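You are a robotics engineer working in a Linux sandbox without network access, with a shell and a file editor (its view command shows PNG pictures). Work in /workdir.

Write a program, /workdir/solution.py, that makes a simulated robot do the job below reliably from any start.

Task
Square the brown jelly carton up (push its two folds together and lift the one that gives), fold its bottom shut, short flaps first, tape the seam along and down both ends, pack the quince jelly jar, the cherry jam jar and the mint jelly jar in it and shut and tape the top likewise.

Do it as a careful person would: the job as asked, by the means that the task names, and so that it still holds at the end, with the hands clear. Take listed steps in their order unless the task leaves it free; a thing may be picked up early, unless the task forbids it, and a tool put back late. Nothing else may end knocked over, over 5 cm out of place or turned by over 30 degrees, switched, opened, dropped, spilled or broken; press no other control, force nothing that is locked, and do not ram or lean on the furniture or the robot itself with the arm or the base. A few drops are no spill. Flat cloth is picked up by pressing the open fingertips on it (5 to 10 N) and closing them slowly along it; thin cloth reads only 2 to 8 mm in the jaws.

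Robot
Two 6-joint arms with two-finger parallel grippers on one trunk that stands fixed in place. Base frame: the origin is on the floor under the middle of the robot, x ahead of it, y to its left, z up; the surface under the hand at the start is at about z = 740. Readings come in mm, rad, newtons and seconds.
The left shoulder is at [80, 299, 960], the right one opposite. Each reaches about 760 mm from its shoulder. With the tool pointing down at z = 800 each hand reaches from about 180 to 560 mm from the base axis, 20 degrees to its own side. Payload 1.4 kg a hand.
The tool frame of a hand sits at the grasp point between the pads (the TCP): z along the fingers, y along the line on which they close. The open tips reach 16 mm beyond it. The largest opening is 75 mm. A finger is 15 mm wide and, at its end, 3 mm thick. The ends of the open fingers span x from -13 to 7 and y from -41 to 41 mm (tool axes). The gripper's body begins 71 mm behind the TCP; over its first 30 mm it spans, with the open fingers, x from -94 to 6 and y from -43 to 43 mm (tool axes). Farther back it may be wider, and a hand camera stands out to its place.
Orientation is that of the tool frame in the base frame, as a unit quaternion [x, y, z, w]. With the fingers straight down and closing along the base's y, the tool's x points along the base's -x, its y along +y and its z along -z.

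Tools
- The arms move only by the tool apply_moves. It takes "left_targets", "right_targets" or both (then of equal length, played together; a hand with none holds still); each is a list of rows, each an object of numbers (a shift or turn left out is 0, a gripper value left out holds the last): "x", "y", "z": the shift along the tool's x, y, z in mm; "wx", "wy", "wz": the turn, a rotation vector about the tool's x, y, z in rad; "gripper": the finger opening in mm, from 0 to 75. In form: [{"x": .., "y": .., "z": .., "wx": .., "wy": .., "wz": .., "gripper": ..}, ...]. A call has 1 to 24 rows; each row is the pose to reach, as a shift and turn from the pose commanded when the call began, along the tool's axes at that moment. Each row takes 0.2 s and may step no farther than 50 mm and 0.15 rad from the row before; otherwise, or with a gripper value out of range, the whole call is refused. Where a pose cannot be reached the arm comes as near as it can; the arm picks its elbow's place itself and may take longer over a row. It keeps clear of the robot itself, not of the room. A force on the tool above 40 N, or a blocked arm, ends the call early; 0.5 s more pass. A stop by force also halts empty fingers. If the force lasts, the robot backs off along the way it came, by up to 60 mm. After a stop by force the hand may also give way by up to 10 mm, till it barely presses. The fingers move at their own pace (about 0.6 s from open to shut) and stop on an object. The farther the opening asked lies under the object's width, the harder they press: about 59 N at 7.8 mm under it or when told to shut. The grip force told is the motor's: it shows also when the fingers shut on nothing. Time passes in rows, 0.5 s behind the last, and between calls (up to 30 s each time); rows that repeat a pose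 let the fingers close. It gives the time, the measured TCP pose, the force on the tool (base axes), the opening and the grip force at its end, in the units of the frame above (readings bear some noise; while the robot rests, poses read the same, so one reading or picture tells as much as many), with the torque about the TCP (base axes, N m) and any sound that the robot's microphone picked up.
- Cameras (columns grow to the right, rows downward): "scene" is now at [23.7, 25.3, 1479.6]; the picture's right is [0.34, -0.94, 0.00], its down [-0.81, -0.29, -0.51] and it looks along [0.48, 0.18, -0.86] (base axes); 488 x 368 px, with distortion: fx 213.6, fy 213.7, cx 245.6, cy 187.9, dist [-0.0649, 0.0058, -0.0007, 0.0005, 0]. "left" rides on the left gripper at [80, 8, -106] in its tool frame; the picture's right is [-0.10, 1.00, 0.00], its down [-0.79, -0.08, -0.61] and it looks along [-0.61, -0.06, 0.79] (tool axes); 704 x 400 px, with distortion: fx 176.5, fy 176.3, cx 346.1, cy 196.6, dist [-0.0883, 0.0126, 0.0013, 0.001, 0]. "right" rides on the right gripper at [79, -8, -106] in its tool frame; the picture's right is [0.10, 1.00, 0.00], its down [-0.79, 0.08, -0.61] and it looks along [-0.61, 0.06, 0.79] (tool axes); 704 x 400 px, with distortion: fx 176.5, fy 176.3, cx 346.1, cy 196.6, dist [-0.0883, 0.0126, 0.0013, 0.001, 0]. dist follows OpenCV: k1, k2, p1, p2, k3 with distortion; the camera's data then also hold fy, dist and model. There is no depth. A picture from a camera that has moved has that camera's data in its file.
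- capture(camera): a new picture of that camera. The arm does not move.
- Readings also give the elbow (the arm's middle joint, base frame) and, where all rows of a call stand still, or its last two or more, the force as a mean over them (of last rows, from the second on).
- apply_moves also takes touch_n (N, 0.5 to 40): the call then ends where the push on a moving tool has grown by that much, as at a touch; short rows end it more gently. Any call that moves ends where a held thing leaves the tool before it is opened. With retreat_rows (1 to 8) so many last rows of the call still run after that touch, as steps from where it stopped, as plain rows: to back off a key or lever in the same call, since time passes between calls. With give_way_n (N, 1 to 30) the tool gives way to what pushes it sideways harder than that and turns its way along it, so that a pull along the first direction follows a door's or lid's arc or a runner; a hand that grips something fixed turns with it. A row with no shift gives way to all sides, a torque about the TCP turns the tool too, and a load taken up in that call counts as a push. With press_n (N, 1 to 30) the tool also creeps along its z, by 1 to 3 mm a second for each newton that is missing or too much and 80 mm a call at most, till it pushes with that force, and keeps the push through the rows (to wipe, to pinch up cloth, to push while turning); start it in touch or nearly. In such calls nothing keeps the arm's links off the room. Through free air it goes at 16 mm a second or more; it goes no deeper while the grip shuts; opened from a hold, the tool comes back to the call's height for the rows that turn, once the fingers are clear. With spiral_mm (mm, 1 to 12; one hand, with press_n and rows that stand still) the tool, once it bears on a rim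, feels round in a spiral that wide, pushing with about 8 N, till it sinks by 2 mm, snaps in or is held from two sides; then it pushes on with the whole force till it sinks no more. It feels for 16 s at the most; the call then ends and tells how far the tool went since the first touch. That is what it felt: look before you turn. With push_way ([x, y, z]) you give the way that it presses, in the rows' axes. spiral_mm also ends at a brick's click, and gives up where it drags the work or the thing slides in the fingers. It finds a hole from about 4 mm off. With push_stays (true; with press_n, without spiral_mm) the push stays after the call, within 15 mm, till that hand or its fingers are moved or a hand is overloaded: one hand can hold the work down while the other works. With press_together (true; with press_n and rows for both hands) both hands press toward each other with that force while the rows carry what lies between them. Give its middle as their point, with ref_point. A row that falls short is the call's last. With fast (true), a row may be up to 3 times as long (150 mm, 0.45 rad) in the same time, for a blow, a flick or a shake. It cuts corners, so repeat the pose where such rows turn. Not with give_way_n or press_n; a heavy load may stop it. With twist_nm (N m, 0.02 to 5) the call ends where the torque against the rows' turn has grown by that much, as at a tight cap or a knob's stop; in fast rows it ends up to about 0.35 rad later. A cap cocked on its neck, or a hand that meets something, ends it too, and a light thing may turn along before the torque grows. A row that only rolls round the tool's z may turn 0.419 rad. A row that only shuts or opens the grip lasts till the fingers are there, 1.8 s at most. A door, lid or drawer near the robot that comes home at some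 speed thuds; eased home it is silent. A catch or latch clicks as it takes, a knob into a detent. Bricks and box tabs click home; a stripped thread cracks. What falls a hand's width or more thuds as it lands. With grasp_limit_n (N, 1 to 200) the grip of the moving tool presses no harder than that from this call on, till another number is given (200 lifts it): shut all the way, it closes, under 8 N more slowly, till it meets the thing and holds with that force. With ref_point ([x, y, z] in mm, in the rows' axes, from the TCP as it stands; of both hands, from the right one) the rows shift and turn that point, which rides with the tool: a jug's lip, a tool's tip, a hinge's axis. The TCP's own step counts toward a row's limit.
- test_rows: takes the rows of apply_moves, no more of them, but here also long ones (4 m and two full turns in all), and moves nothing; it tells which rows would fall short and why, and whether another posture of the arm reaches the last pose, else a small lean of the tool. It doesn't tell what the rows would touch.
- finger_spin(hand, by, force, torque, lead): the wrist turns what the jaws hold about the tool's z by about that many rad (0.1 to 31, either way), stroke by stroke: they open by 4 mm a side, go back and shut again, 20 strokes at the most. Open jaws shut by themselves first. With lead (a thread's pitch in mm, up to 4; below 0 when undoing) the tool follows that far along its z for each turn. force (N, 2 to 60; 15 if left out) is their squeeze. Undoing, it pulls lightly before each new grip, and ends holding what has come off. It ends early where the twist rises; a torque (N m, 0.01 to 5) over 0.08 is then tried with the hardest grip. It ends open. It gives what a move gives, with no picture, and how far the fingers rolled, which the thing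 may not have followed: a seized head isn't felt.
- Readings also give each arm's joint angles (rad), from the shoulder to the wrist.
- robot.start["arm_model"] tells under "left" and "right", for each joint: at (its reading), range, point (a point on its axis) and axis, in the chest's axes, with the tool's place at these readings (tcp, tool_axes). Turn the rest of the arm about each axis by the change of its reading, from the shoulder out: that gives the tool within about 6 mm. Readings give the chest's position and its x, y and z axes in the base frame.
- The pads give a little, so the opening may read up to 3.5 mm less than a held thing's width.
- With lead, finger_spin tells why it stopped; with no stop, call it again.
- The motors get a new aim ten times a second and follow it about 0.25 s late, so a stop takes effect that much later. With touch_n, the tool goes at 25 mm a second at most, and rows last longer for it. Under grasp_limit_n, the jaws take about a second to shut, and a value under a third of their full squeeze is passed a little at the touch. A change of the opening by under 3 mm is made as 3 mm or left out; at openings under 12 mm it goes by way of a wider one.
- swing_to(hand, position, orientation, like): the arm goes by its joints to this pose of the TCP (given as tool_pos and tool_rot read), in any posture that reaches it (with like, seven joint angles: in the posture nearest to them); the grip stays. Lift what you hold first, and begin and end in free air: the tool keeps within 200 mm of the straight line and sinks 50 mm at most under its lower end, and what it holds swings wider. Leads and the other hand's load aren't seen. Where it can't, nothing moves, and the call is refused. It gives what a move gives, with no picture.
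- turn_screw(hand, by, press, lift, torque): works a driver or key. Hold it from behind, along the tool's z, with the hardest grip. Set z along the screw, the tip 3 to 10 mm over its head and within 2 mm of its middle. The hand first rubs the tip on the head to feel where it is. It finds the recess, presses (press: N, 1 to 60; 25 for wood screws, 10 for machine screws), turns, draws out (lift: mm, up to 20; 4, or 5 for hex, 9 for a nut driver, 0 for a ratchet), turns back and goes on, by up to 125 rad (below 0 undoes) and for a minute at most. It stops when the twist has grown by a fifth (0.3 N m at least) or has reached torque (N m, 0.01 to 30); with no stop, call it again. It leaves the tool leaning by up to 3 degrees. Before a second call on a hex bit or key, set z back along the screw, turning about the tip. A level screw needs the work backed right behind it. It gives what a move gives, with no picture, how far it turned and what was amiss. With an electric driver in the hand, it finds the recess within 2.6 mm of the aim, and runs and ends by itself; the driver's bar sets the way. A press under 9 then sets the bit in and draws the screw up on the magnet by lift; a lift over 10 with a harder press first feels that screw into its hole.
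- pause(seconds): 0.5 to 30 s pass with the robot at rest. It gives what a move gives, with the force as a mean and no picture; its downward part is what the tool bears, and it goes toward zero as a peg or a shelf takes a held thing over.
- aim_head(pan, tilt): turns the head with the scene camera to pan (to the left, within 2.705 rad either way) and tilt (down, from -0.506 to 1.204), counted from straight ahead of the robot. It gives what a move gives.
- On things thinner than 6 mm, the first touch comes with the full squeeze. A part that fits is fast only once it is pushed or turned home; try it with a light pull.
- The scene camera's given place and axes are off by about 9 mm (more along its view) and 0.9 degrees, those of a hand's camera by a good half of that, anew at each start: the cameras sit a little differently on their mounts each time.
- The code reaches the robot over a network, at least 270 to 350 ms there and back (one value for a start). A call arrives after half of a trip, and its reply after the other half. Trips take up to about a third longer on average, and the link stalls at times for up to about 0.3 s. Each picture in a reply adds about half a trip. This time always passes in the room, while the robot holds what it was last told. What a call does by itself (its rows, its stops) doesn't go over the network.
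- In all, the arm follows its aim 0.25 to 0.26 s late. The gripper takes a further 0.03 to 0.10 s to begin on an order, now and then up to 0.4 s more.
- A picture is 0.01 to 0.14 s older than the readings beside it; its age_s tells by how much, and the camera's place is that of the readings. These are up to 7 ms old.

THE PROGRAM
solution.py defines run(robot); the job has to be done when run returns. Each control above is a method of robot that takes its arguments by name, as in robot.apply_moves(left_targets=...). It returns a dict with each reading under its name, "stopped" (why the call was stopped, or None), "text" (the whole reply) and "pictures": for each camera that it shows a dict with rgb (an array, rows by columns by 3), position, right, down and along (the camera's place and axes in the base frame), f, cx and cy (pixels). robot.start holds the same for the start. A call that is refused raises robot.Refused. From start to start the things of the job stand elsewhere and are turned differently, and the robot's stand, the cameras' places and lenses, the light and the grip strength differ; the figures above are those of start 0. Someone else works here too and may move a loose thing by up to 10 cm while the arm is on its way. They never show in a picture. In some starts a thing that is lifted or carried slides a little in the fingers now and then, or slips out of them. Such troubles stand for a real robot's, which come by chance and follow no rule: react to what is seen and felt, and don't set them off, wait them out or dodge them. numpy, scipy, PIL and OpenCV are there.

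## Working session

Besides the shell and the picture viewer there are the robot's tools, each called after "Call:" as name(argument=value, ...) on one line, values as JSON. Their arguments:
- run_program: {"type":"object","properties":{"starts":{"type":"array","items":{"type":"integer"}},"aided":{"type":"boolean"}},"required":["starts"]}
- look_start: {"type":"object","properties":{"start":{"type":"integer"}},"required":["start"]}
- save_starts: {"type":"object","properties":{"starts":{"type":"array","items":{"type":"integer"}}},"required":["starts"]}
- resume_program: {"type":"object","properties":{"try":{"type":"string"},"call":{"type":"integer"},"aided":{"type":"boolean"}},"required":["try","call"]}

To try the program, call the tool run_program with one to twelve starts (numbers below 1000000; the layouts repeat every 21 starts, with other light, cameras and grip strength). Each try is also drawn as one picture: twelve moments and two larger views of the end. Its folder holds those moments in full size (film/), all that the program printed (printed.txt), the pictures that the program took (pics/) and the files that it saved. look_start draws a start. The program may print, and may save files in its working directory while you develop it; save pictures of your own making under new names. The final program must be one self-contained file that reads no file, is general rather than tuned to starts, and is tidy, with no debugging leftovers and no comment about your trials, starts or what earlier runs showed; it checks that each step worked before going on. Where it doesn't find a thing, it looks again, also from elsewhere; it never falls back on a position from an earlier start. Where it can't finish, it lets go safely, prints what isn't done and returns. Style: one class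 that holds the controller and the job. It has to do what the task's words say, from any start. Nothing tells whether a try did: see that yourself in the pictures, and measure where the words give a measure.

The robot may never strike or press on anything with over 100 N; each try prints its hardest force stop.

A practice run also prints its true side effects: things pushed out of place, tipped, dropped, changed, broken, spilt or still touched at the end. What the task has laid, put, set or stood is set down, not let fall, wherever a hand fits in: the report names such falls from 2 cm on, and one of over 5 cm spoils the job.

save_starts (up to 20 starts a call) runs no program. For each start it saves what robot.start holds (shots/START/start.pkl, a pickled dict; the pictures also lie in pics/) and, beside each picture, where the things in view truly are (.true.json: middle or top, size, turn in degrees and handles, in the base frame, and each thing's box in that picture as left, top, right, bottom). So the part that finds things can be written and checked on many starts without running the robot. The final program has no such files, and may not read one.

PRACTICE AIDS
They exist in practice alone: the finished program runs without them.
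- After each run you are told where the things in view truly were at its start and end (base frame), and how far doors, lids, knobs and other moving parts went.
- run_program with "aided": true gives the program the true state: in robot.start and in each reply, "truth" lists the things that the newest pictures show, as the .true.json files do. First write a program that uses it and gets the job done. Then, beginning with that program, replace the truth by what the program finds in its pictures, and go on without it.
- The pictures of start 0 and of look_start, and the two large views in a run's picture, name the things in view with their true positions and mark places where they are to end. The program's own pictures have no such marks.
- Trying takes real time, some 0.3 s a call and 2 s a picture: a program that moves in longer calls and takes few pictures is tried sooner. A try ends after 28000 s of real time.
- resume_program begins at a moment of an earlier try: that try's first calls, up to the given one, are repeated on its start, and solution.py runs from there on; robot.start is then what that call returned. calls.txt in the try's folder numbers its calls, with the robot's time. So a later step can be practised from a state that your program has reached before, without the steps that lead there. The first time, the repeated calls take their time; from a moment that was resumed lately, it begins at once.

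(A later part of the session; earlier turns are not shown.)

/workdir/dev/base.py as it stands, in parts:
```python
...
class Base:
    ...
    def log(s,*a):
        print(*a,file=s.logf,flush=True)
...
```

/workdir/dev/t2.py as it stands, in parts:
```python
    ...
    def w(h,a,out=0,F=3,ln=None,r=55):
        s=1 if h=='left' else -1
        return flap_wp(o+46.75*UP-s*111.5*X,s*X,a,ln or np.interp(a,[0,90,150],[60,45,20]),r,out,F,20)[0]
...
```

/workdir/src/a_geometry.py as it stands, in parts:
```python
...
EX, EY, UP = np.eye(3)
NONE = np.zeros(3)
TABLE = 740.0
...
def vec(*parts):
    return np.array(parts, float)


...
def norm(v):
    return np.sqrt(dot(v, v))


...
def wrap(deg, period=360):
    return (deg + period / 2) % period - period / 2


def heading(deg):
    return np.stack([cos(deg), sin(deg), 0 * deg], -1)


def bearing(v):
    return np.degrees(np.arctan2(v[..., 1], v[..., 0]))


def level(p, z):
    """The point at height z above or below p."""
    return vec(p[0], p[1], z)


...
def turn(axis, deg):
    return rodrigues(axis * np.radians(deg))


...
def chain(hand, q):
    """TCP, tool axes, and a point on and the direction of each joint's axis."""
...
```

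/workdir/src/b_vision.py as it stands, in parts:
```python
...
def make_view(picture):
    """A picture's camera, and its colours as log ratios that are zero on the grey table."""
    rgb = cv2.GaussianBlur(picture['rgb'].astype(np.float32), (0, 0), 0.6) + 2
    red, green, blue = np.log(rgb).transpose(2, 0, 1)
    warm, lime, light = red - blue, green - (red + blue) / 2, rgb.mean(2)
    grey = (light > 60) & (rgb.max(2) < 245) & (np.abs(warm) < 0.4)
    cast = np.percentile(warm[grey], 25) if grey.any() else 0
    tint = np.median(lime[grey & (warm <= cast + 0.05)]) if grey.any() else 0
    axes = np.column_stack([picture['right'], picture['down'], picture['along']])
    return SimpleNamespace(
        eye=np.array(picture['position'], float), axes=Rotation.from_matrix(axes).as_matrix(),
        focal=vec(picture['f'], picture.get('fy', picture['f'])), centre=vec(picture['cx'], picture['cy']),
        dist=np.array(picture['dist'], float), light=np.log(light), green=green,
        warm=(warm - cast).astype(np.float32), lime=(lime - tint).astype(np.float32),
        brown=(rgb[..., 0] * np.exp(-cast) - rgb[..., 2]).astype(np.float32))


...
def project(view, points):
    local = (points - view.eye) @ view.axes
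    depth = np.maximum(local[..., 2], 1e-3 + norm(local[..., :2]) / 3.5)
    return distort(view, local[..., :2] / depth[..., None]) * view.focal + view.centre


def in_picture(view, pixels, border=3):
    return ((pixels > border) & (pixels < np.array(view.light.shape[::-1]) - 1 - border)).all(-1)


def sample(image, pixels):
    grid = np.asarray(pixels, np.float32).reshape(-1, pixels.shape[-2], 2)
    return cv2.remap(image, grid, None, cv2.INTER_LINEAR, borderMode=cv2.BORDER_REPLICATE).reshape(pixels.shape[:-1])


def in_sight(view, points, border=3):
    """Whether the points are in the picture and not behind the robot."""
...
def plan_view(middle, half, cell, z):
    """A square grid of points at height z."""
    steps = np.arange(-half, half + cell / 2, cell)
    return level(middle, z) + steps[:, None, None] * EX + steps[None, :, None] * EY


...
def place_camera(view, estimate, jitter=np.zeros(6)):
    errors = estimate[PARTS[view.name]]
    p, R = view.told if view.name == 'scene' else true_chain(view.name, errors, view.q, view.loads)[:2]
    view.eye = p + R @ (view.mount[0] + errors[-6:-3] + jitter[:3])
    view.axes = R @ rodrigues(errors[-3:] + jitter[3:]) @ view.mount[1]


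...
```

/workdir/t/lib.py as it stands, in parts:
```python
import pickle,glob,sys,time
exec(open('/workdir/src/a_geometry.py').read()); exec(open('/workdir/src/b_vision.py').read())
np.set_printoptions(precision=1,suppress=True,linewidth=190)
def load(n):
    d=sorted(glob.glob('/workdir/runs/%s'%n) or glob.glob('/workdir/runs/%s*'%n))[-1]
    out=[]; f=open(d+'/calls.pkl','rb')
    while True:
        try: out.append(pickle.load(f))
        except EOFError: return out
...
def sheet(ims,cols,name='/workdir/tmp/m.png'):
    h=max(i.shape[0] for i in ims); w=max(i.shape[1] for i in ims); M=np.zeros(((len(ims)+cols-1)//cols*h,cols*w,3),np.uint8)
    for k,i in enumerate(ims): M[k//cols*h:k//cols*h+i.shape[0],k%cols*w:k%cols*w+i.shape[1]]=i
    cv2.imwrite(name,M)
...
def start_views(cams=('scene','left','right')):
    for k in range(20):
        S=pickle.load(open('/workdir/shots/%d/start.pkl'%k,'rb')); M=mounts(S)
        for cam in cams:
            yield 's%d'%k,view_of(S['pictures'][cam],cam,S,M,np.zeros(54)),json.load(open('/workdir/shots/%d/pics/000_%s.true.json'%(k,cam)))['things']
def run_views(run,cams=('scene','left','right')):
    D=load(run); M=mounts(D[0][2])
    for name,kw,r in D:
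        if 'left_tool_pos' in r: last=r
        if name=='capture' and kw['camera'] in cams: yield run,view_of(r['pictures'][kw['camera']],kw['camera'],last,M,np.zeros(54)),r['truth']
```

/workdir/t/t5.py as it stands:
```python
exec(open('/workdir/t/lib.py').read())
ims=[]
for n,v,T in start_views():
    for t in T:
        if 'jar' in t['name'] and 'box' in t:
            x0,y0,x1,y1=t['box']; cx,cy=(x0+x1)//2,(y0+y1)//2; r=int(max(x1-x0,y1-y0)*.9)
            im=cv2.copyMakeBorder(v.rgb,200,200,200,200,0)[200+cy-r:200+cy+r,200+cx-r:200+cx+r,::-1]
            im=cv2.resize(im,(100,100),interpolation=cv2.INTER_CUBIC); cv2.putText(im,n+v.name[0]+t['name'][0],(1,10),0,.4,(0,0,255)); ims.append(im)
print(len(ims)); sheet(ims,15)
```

View /workdir/tmp/m.png

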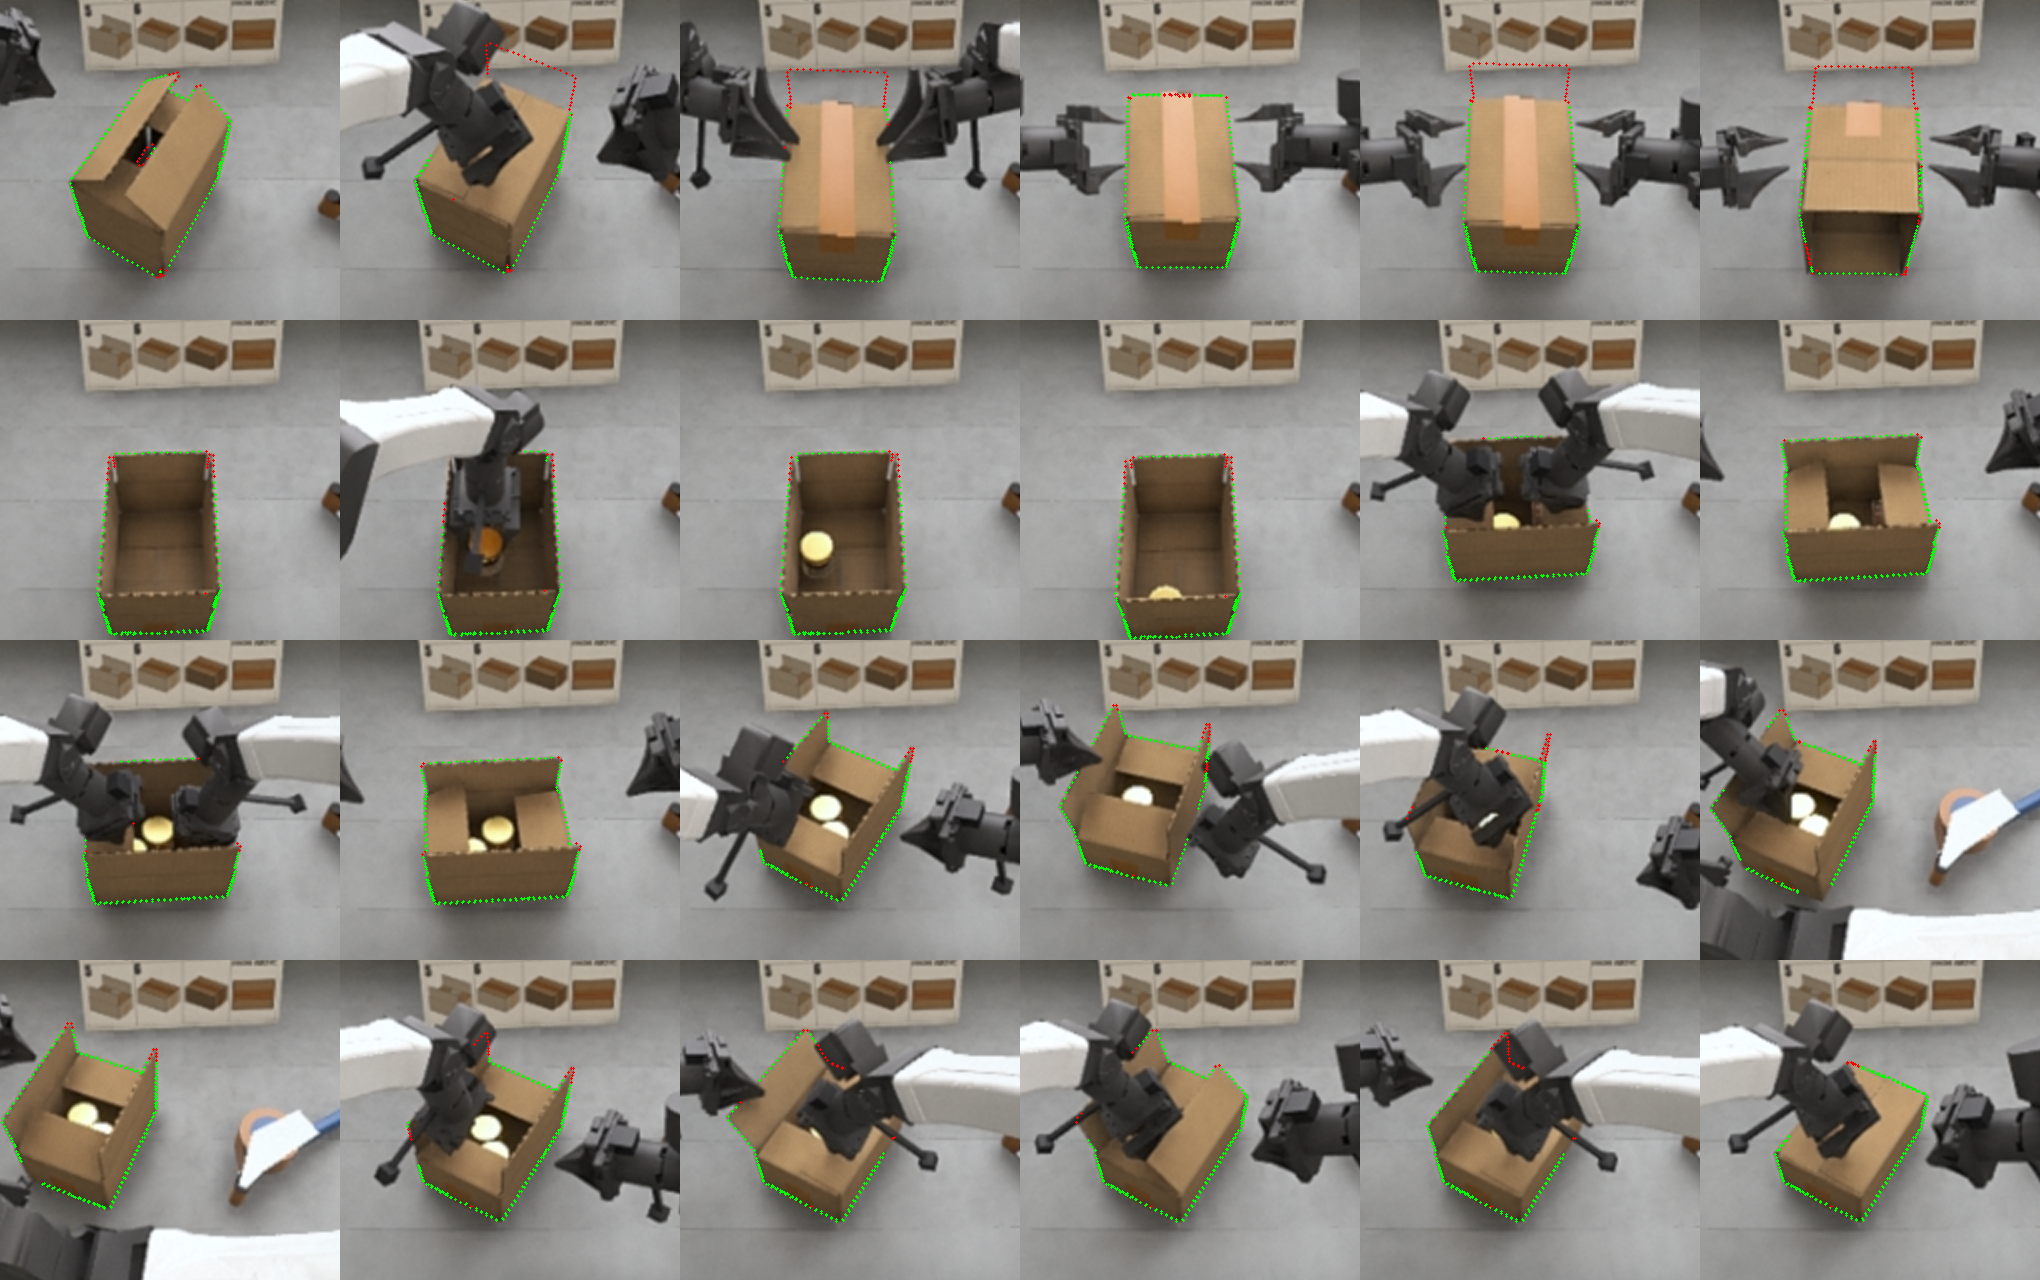

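```bash
cd /workdir; sed -i 's/r=int(max(x1-x0,y1-y0)\*.9)/r=int(np.clip(max(x1-x0,y1-y0)*.9,8,150))/' t/t5.py; python3 t/t5.py && python3 -c "
import cv2; i=cv2.imread('/workdir/tmp/m.png'); print(i.shape)"
```

```text
Traceback (most recent call last):
  File "/workdir/t/t5.py", line 8, in <module>
    im=cv2.resize(im,(100,100),interpolation=cv2.INTER_CUBIC); cv2.putText(im,n+v.name[0]+t['name'][0],(1,10),0,.4,(0,0,255)); ims.append(im)
cv2.error: OpenCV(4.12.0) /io/opencv/modules/imgproc/src/resize.cpp:4208: error: (-215:Assertion failed) !ssize.empty() in function 'resize'
```

```bash
cd /workdir; sed -i "s/if 'jar' in t\['name'\] and 'box' in t:/if 'jar' in t['name'] and 'box' in t and in_picture(v,project(v,np.array(t['centre'])),8):/" t/t5.py; python3 t/t5.py
```

```text
157
```

View /workdir/tmp/m.png

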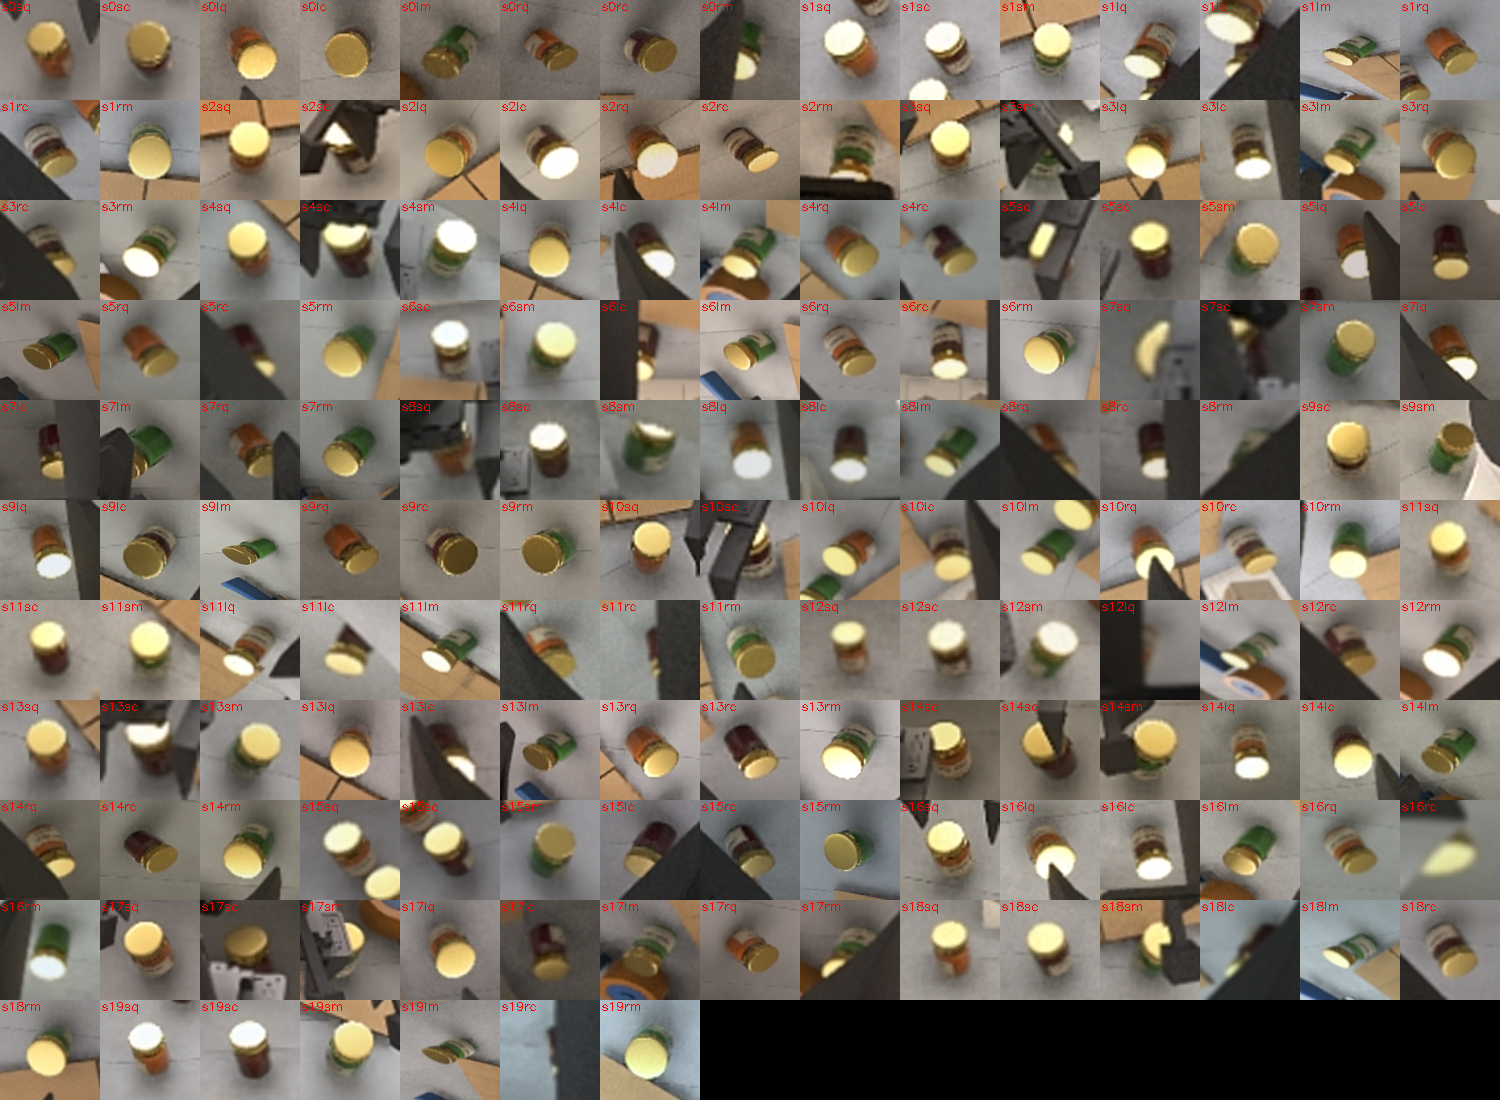

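```bash
cd /workdir; cat > t/t6.py <<'E'
exec(open('/workdir/t/lib.py').read())
est,cov,M,data=pickle.load(open('/workdir/tmp/states.pkl','rb')); est=est.copy()
V=[]
for n,v,T in run_views('006_start6',('right',)):
    place_camera(v,est); g=[t for t in T if 'gun' in t['name']]
    if g and in_sight(v,np.array([g[0]['centre'],g[0]['handles'][0]],float),30).all(): V.append((norm(v.eye-g[0]['centre']),v,g[0]))
V.sort(key=lambda x:x[0]); ims=[]; print(V[0][2])
for d,v,g in V[:3]:
    R=turn(UP,g['yaw']); print(R.T@(v.eye-g['centre']))
    for z in(798,779):
        u=np.arange(-170,170,.5); w=np.arange(100,-100,-.5)
        P=level(np.array(g['centre'])+[1,-4.8,0],z)+u[None,:,None]*R[:,0]+w[:,None,None]*R[:,1]
        im=cv2.remap(v.rgb[...,::-1].copy(),project(v,P).astype(np.float32),None,cv2.INTER_CUBIC)
        for x in range(-150,151,50): cv2.line(im,((x+170)*2,0),((x+170)*2,400),(0,255,255),1)
        for y in range(-50,51,50): cv2.line(im,(0,(100-y)*2),(680,(100-y)*2),(0,255,255),1)
        ims.append(im)
sheet(ims,2)
for n,cam,pic,last,stance,st,truth in data:
    if n.startswith('061') and cam=='right': cv2.imwrite('/workdir/tmp/m2.png',pic['rgb'][::-1,::-1,::-1])
E
python3 t/t6.py
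```

```text
{'name': 'blue tape gun', 'centre': [539.0, -406.0, 769.0], 'size': [307.0, 125.0, 58.0], 'yaw': 10.0, 'tilt': 0, 'foot_top_z': [740.0, 798.0], 'handles': [[450.0, -439.0, 769.0]]}
[-191.4   33.   202.3]
[-160.5   72.9  231.8]
[-140.1  261.5  221.7]
```

View /workdir/tmp/m.png

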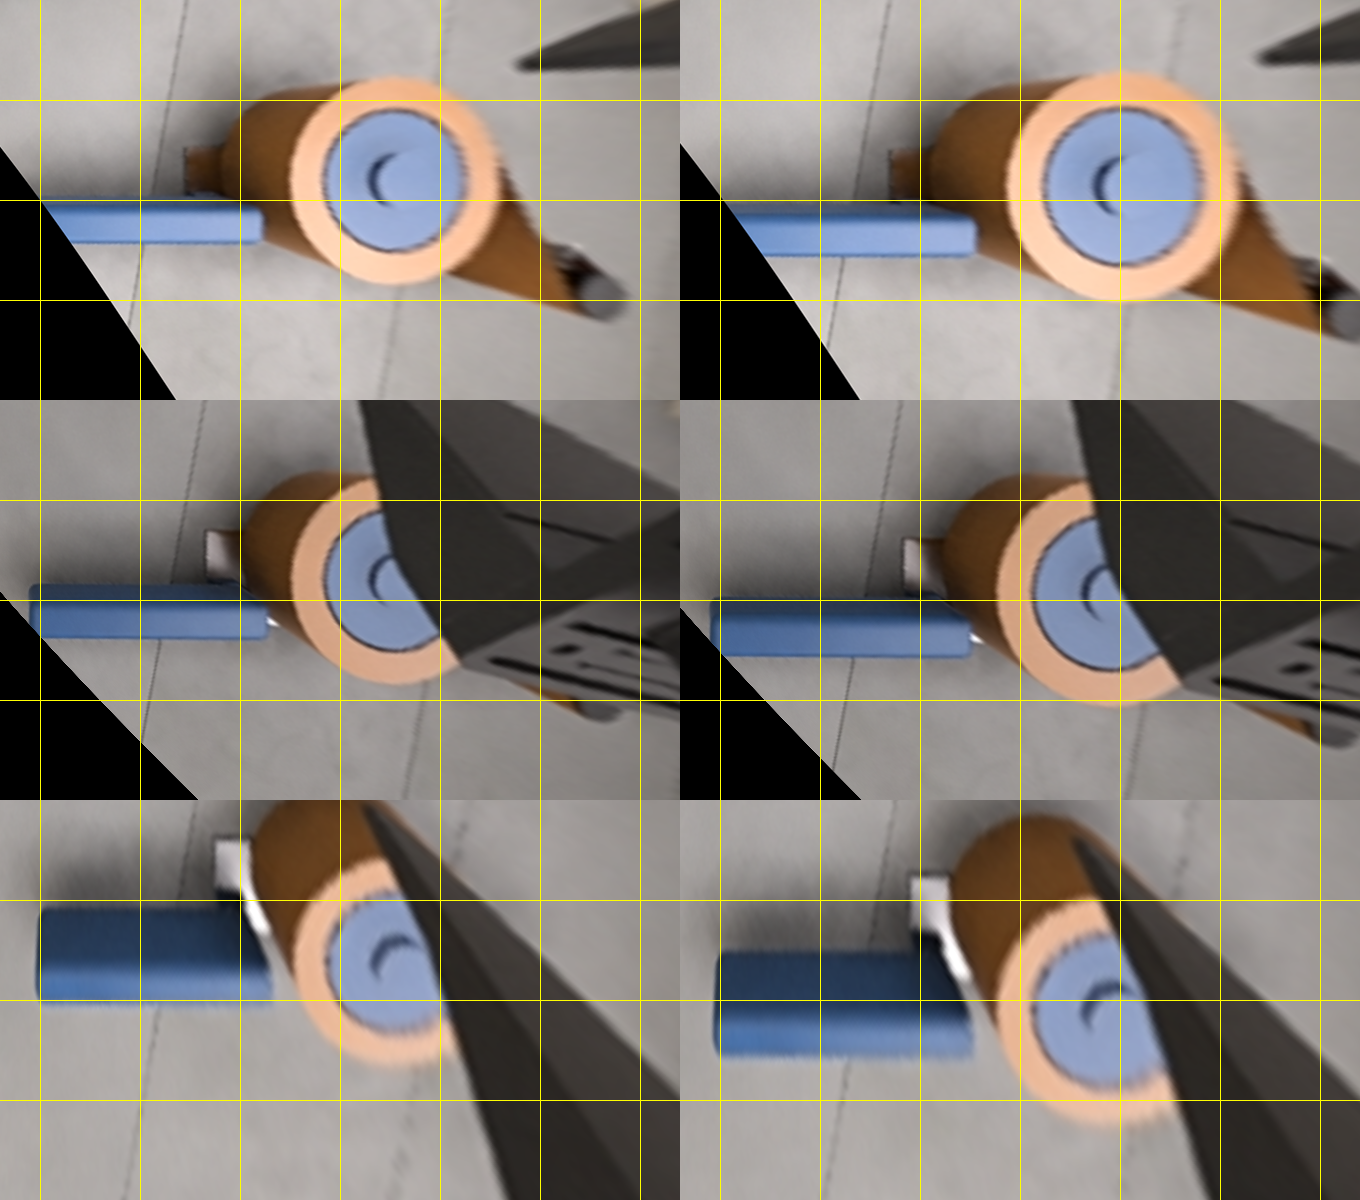

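View /workdir/runs/061_start6/pics/401_right.png

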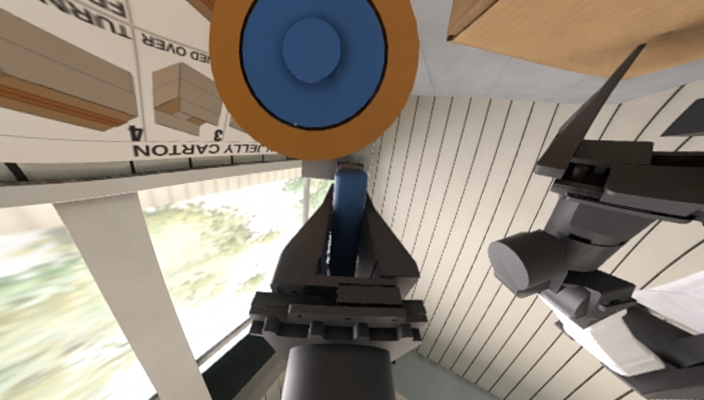

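```bash
cd /workdir; cat > t/new.py <<'E'
def climb(score, start, steps, rounds=4):
    """A local maximum of score, by steps that are halved round by round."""
    best, top = np.array(start, float), score(np.array(start, float))
    for size in 0.5 ** np.arange(rounds):
        for _ in range(12):
            trials = best + size * np.r_[np.diag(steps), -np.diag(steps)]
            scores = [score(trial) for trial in trials]
            if max(scores) <= top:
                break
            best, top = trials[np.argmax(scores)], max(scores)
    return best, top


def look_up(view, image, points):
    """The image at points in space, zero where they are out of sight."""
    return sample(image, project(view, points)) * in_sight(view, points)


def ramp(value, low, high):
    return np.clip((value - low) / (high - low), 0, 1).astype(np.float32)


def edge_strength(view, inside, outside):
    pixels = project(view, np.stack([inside, outside], -2))
    steps = sum(np.diff(sample(image, pixels))[..., 0] ** 2 for image in (view.light, view.warm, view.lime))
    return np.sqrt(steps)


def find_jars(view, middle, half):
    """Standing jars near a place, by their gold or glaring lids: (score, middle of the lid, body colour)."""
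    gold = ramp(view.lime - 0.15 * view.warm, 0.03, 0.07) * ramp(view.warm - view.lime, 0, 0.1) * ramp(view.warm, 0.1, 0.2)
    lid = np.maximum(gold, ramp(view.light - view.table_light, 0.3, 0.45))
    cell = 4
    grid = plan_view(middle, half, cell, JAR_TOP)
    radius = norm(plan_view(NONE, 48, cell, 0))
    disc, ring = radius < 23, (radius > 34) & (radius < 46)
    match = cv2.filter2D(sample(lid, project(view, grid)), -1, disc / disc.sum() - 1.5 * ring / ring.sum())
    peaks = (match > 0.4) & (match == cv2.dilate(match, np.ones((13, 13), np.uint8)))
    jars = []
    for rough, score in zip(grid[peaks], match[peaks]):
        if not in_sight(view, rough) or any(norm(rough - jar[1]) < 40 for jar in jars):
            continue
        away = bearing(rough - view.eye)
        spokes = heading(away + np.arange(-110, 111, 10.0))
        gap = 0.8 * norm(rough - view.eye) / view.focal[0]

        def rim(xy):
            centre = level(xy, JAR_TOP)
            return np.sqrt(edge_strength(view, centre + (JAR_RADIUS - gap) * spokes, centre + (JAR_RADIUS + gap) * spokes)).mean()

        xy, sharp = climb(rim, rough[:2], vec(2, 2))
        centre = level(xy, JAR_TOP)
        body = centre - 26 * heading(away + np.arange(-60, 61, 15.0)) - np.arange(22, 66, 6)[:, None, None] * UP
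        jars.append((score, centre, sharp, [np.percentile(sample(image, project(view, body)), 70) for image in (view.warm, view.lime)]))
    return jars


def gun_axes(yaw, side=1):
    return turn(UP, yaw) * [1, side, side]


def find_gun(view, middle, half):
    """The lying tape gun near a place, by its blue handle and hub and its roll: score, middle, yaw and side up."""
    blue, orange = ramp(-view.warm, 0.1, 0.25), ramp(view.warm, 0.3, 0.45)
    patch = plan_view(NONE, 80, 5, 0).reshape(-1, 3)
    bar = patch[np.abs(patch[:, 1]) <= 35]
    bar_weight = np.minimum(np.clip(1.4 - np.abs(bar[:, 1]) / 18, -0.5, 1), np.clip((70 - np.abs(bar[:, 0])) / 14, -0.5, 1))
    hub, ring = patch[norm(patch) < 35], patch[np.abs(norm(patch) - 44) < 7]
    def score(pose, side):
        R, centre = gun_axes(pose[2], side), level(pose, GUN_HEIGHT)
        top = centre + R @ vec(35, 9, 0) + 24 * UP
        return (look_up(view, blue, centre + (bar + vec(-90, -17.5, 0)) @ R.T) @ bar_weight / bar_weight.clip(0).sum()
                + 0.6 * look_up(view, blue, top + hub).mean() + 0.4 * look_up(view, orange - blue, top + ring).mean()) / 2
    grid = plan_view(middle, half, 6, GUN_HEIGHT)
    mask = (sample(blue, project(view, grid)) > 0.5) & in_picture(view, project(view, grid))
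    count, labels, stats, _ = cv2.connectedComponentsWithStats(mask.astype(np.uint8))
    guesses = []
    for k in [k for k in np.argsort(-stats[:, 4])[:5] if k and stats[k, 4] > 20]:
        for side, yaw in product((1, -1), range(0, 360, 15)):
            pose = np.r_[(grid[labels == k].mean(0) - gun_axes(yaw, side) @ vec(-90, -17.5, 0))[:2], yaw]
            guesses.append((score(pose, side), side, pose))
    best = (0, None, 1)
    for side in (1, -1):
        for _, _, pose in sorted((g for g in guesses if g[1] == side), key=lambda g: -g[0])[:1]:
            origin = pose.copy()
            def placed(x):
                R = turn(UP, origin[2] + x[2])
                return np.r_[origin[:2] + (R @ level(x, 0))[:2], origin[2] + x[2]]
            x, top = climb(lambda x: score(placed(x), side), NONE, vec(8, 6, 4))
            best = max(best, (top, placed(x), side), key=lambda b: b[0])
    return best
JAR_TOP, JAR_RADIUS, GUN_HEIGHT = TABLE + 72, 27, TABLE + 29
E
python3 - <<'E'
s=open('/workdir/src/b_vision.py').read()
s=s.replace("""    tint = np.median(lime[grey & (warm <= cast + 0.05)]) if grey.any() else 0
""","""    table = grey & (warm <= cast + 0.05)
    tint, shade = (np.median(lime[table]), np.median(light[table])) if table.any() else (0, 128)
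""").replace("light=np.log(light), green=green,","light=np.log(light), table_light=np.log(shade),")
open('/workdir/src/b_vision.py','w').write(s)
E
cat > t/t7.py <<'E'
exec(open('/workdir/t/lib.py').read()); exec(open('/workdir/t/new.py').read())
import itertools
for n,v,T in itertools.chain(start_views(('scene',)),*[run_views(r) for r in('062_start2','062_start10','062_start20')]):
    t0=time.time(); J=find_jars(v,vec(450,0),700); t1=time.time(); g=find_gun(v,vec(450,0),800); t2=time.time(); out=[]
    tj={t['name'][0]:np.array(t['centre']) for t in T if 'jar' in t['name']}; hit=set()
    for s,c,sh,col in J:
        k=min(tj,key=lambda k:norm((tj[k]-c)[:2])) if tj else None
        if k and norm((tj[k]-c)[:2])<45: hit.add(k); out.append('%s %.2f/%.2f w%.1f l%.1f'%(k,s,sh,*col))
        else: out.append('FALSE %.2f/%.2f %s'%(s,sh,c[:2].round()))
    out+=['MISS %s'%k for k in tj if k not in hit and in_sight(v,level(tj[k],812))]
    G=[t for t in T if 'gun' in t['name']]
    print(n,'|'.join(out),'GUN %.2f'%g[0],g[2],g[1] is not None and G and np.round(np.r_[g[1][:2]-G[0]['centre'][:2],wrap(g[1][2]-G[0]['yaw'])]))
print(t1-t0,t2-t1)
E
python3 t/t7.py
```

```text
s0 FALSE 0.44/0.39 [ 162. -563.]|c 0.99/0.57 w0.1 l0.0|q 0.99/0.59 w0.8 l0.0|FALSE 0.52/0.61 [844. 105.]|FALSE 0.46/0.35 [1139. -218.] GUN 0.00 1 False
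s1 m 0.94/0.66 w0.2 l0.1|q 0.86/0.56 w0.8 l0.0|c 0.86/0.48 w0.3 l0.0 GUN 0.00 1 False
s2 q 0.77/0.69 w0.3 l0.0 GUN 0.34 1 []
s3 q 0.92/0.70 w0.4 l0.0|FALSE 0.40/0.72 [570. 631.]|MISS m GUN 0.04 -1 []
s4 q 0.99/0.55 w0.5 l-0.0 GUN 0.00 1 False
s5 m 0.99/0.59 w0.1 l0.2|c 0.97/0.69 w0.5 l-0.0|FALSE 0.44/0.53 [804. 120.] GUN 0.00 1 False
s6 m 0.87/0.39 w0.1 l0.1|c 0.84/0.57 w0.4 l0.0 GUN 0.00 -1 [-11.  64. 160.]
s7 m 0.99/0.58 w0.2 l0.3 GUN 0.05 -1 []
s8 c 0.84/0.62 w0.5 l0.0 GUN 0.00 1 False
s9 m 0.88/0.69 w0.1 l0.3|c 1.00/0.56 w0.2 l0.0 GUN 0.00 1 False
s10 q 1.00/0.71 w0.6 l-0.0 GUN 0.03 1 []
s11 m 0.84/0.57 w0.2 l0.1|q 0.94/0.50 w0.4 l0.0|c 0.76/0.50 w0.4 l-0.0 GUN 0.13 1 [ 19.  39. 141.]
s12 m 0.70/0.50 w0.2 l0.2|c 0.88/0.51 w0.3 l0.0|q 0.88/0.57 w0.4 l0.0 GUN 0.03 1 []
s13 q 0.99/0.56 w0.5 l-0.0|m 0.91/0.53 w0.2 l0.1|FALSE 0.53/0.57 [1020.  561.] GUN 0.04 -1 []
s14 m 0.91/0.56 w0.2 l0.1|c 0.85/0.54 w0.3 l-0.0|q 0.90/0.63 w0.6 l0.0|FALSE 0.71/0.62 [ 963. -135.] GUN 0.04 -1 [-50.  66.  80.]
s15 m 0.97/0.54 w0.1 l0.1|c 1.00/0.72 w0.4 l0.0|q 0.98/0.66 w0.4 l0.0 GUN 0.15 1 []
s16 q 0.98/0.56 w0.4 l0.0 GUN 0.00 1 False
s17 m 0.57/0.43 w0.1 l0.0|c 0.99/0.57 w0.1 l-0.0|FALSE 0.53/0.61 [ 990. -202.]|FALSE 0.51/0.66 [1078.  265.] GUN 0.03 -1 [  1.  35. 154.]
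s18 c 1.00/0.48 w0.3 l0.0|q 0.98/0.52 w0.8 l0.0|FALSE 0.44/0.35 [1146. -214.] GUN 0.00 1 False
s19 q 0.91/0.49 w1.0 l0.0|c 0.87/0.52 w0.6 l-0.0 GUN 0.00 1 False
062_start2 q 0.83/0.71 w0.3 l0.0|c 0.74/0.52 w0.3 l0.0|FALSE 0.66/0.62 [594. -47.]|MISS m GUN 0.84 1 []
062_start2 q 0.66/0.76 w0.5 l0.0|c 0.88/0.54 w0.2 l0.0|FALSE 0.60/0.60 [580. -56.]|MISS m GUN 0.82 1 []
062_start2 q 0.60/0.72 w0.4 l0.0|c 0.85/0.51 w0.3 l0.0|FALSE 0.61/0.59 [587. -54.]|MISS m GUN 0.80 1 []
062_start10 q 1.00/0.71 w0.6 l-0.0|m 0.99/0.60 w0.1 l0.3|c 0.98/0.64 w0.4 l0.0 GUN 0.86 1 []
062_start10 q 1.00/0.83 w0.7 l-0.0|m 0.99/0.63 w0.2 l0.3|MISS c GUN 0.85 1 []
062_start10 q 1.00/0.73 w0.6 l-0.0|m 1.00/0.58 w0.2 l0.3|c 0.98/0.64 w0.4 l0.0 GUN 0.84 1 []
062_start20 m 0.90/0.46 w0.2 l0.1|q 0.70/0.47 w0.6 l-0.0|c 0.67/0.48 w0.4 l-0.0 GUN 0.80 1 [ 7. 12.  5.]
062_start20 m 0.94/0.44 w0.2 l0.1|q 0.84/0.54 w0.7 l-0.0|c 0.87/0.51 w0.4 l-0.0 GUN 0.78 1 [-4. 17.  3.]
062_start20 m 0.95/0.47 w0.2 l0.1|q 0.87/0.51 w0.7 l-0.0|c 0.87/0.48 w0.4 l-0.0 GUN 0.82 1 [ 1. 12.  2.]
0.03652071952819824 0.21101880073547363
```

```bash
cd /workdir; cat > t/t8.py <<'E'
exec(open('/workdir/t/lib.py').read()); exec(open('/workdir/t/new.py').read())
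ims=[]
for r in('062_start2','062_start10','062_start20'):
    for n,v,T in run_views(r): pass
    print([(t['name'],t['centre'],t.get('yaw')) for t in T if 'carton' not in t['name']],find_gun(v,vec(450,0),800))
    P=plan_view(vec(500,0),900,3.6,TABLE)[::-1,::-1]; px=project(v,P)
    im=cv2.remap(v.rgb[...,::-1].copy(),px.astype(np.float32),None,cv2.INTER_CUBIC)
    ims.append(im)
    w,l,li=(sample(cv2.GaussianBlur(i,(0,0),1),px) for i in(v.warm,v.lime,v.light))
    ims.append(np.clip(np.dstack([128+300*w]*3),0,255).astype(np.uint8)); ims.append(np.clip(np.dstack([128+1000*l]*3),0,255).astype(np.uint8))
sheet(ims,3)
E
python3 t/t8.py
```

```text
[('quince jelly jar', [328.0, 112.0, 776.0], 173.0), ('cherry jam jar', [430.0, 440.0, 776.0], 23.0), ('mint jelly jar', [641.0, -50.0, 776.0], -101.0)] (np.float64(0.8021976709801917), array([805.3, -52. ,  57.5]), 1)
[('quince jelly jar', [367.0, 50.0, 776.0], 95.0), ('cherry jam jar', [517.0, 378.0, 776.0], -54.0), ('mint jelly jar', [451.0, -70.0, 776.0], 66.0), ('cactus', [488.0, 813.0, 820.0], -45.0)] (np.float64(0.8352495289959114), array([ 900.7, -122.2,   55. ]), 1)
[('quince jelly jar', [413.0, 246.0, 776.0], 89.0), ('cherry jam jar', [569.0, 252.0, 776.0], 93.0), ('mint jelly jar', [303.0, -209.0, 776.0], 171.0), ('blue tape gun', [539.0, -406.0, 769.0], 10.0)] (np.float64(0.8206324580802156), array([ 540.5, -393.7,   12. ]), 1)
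```

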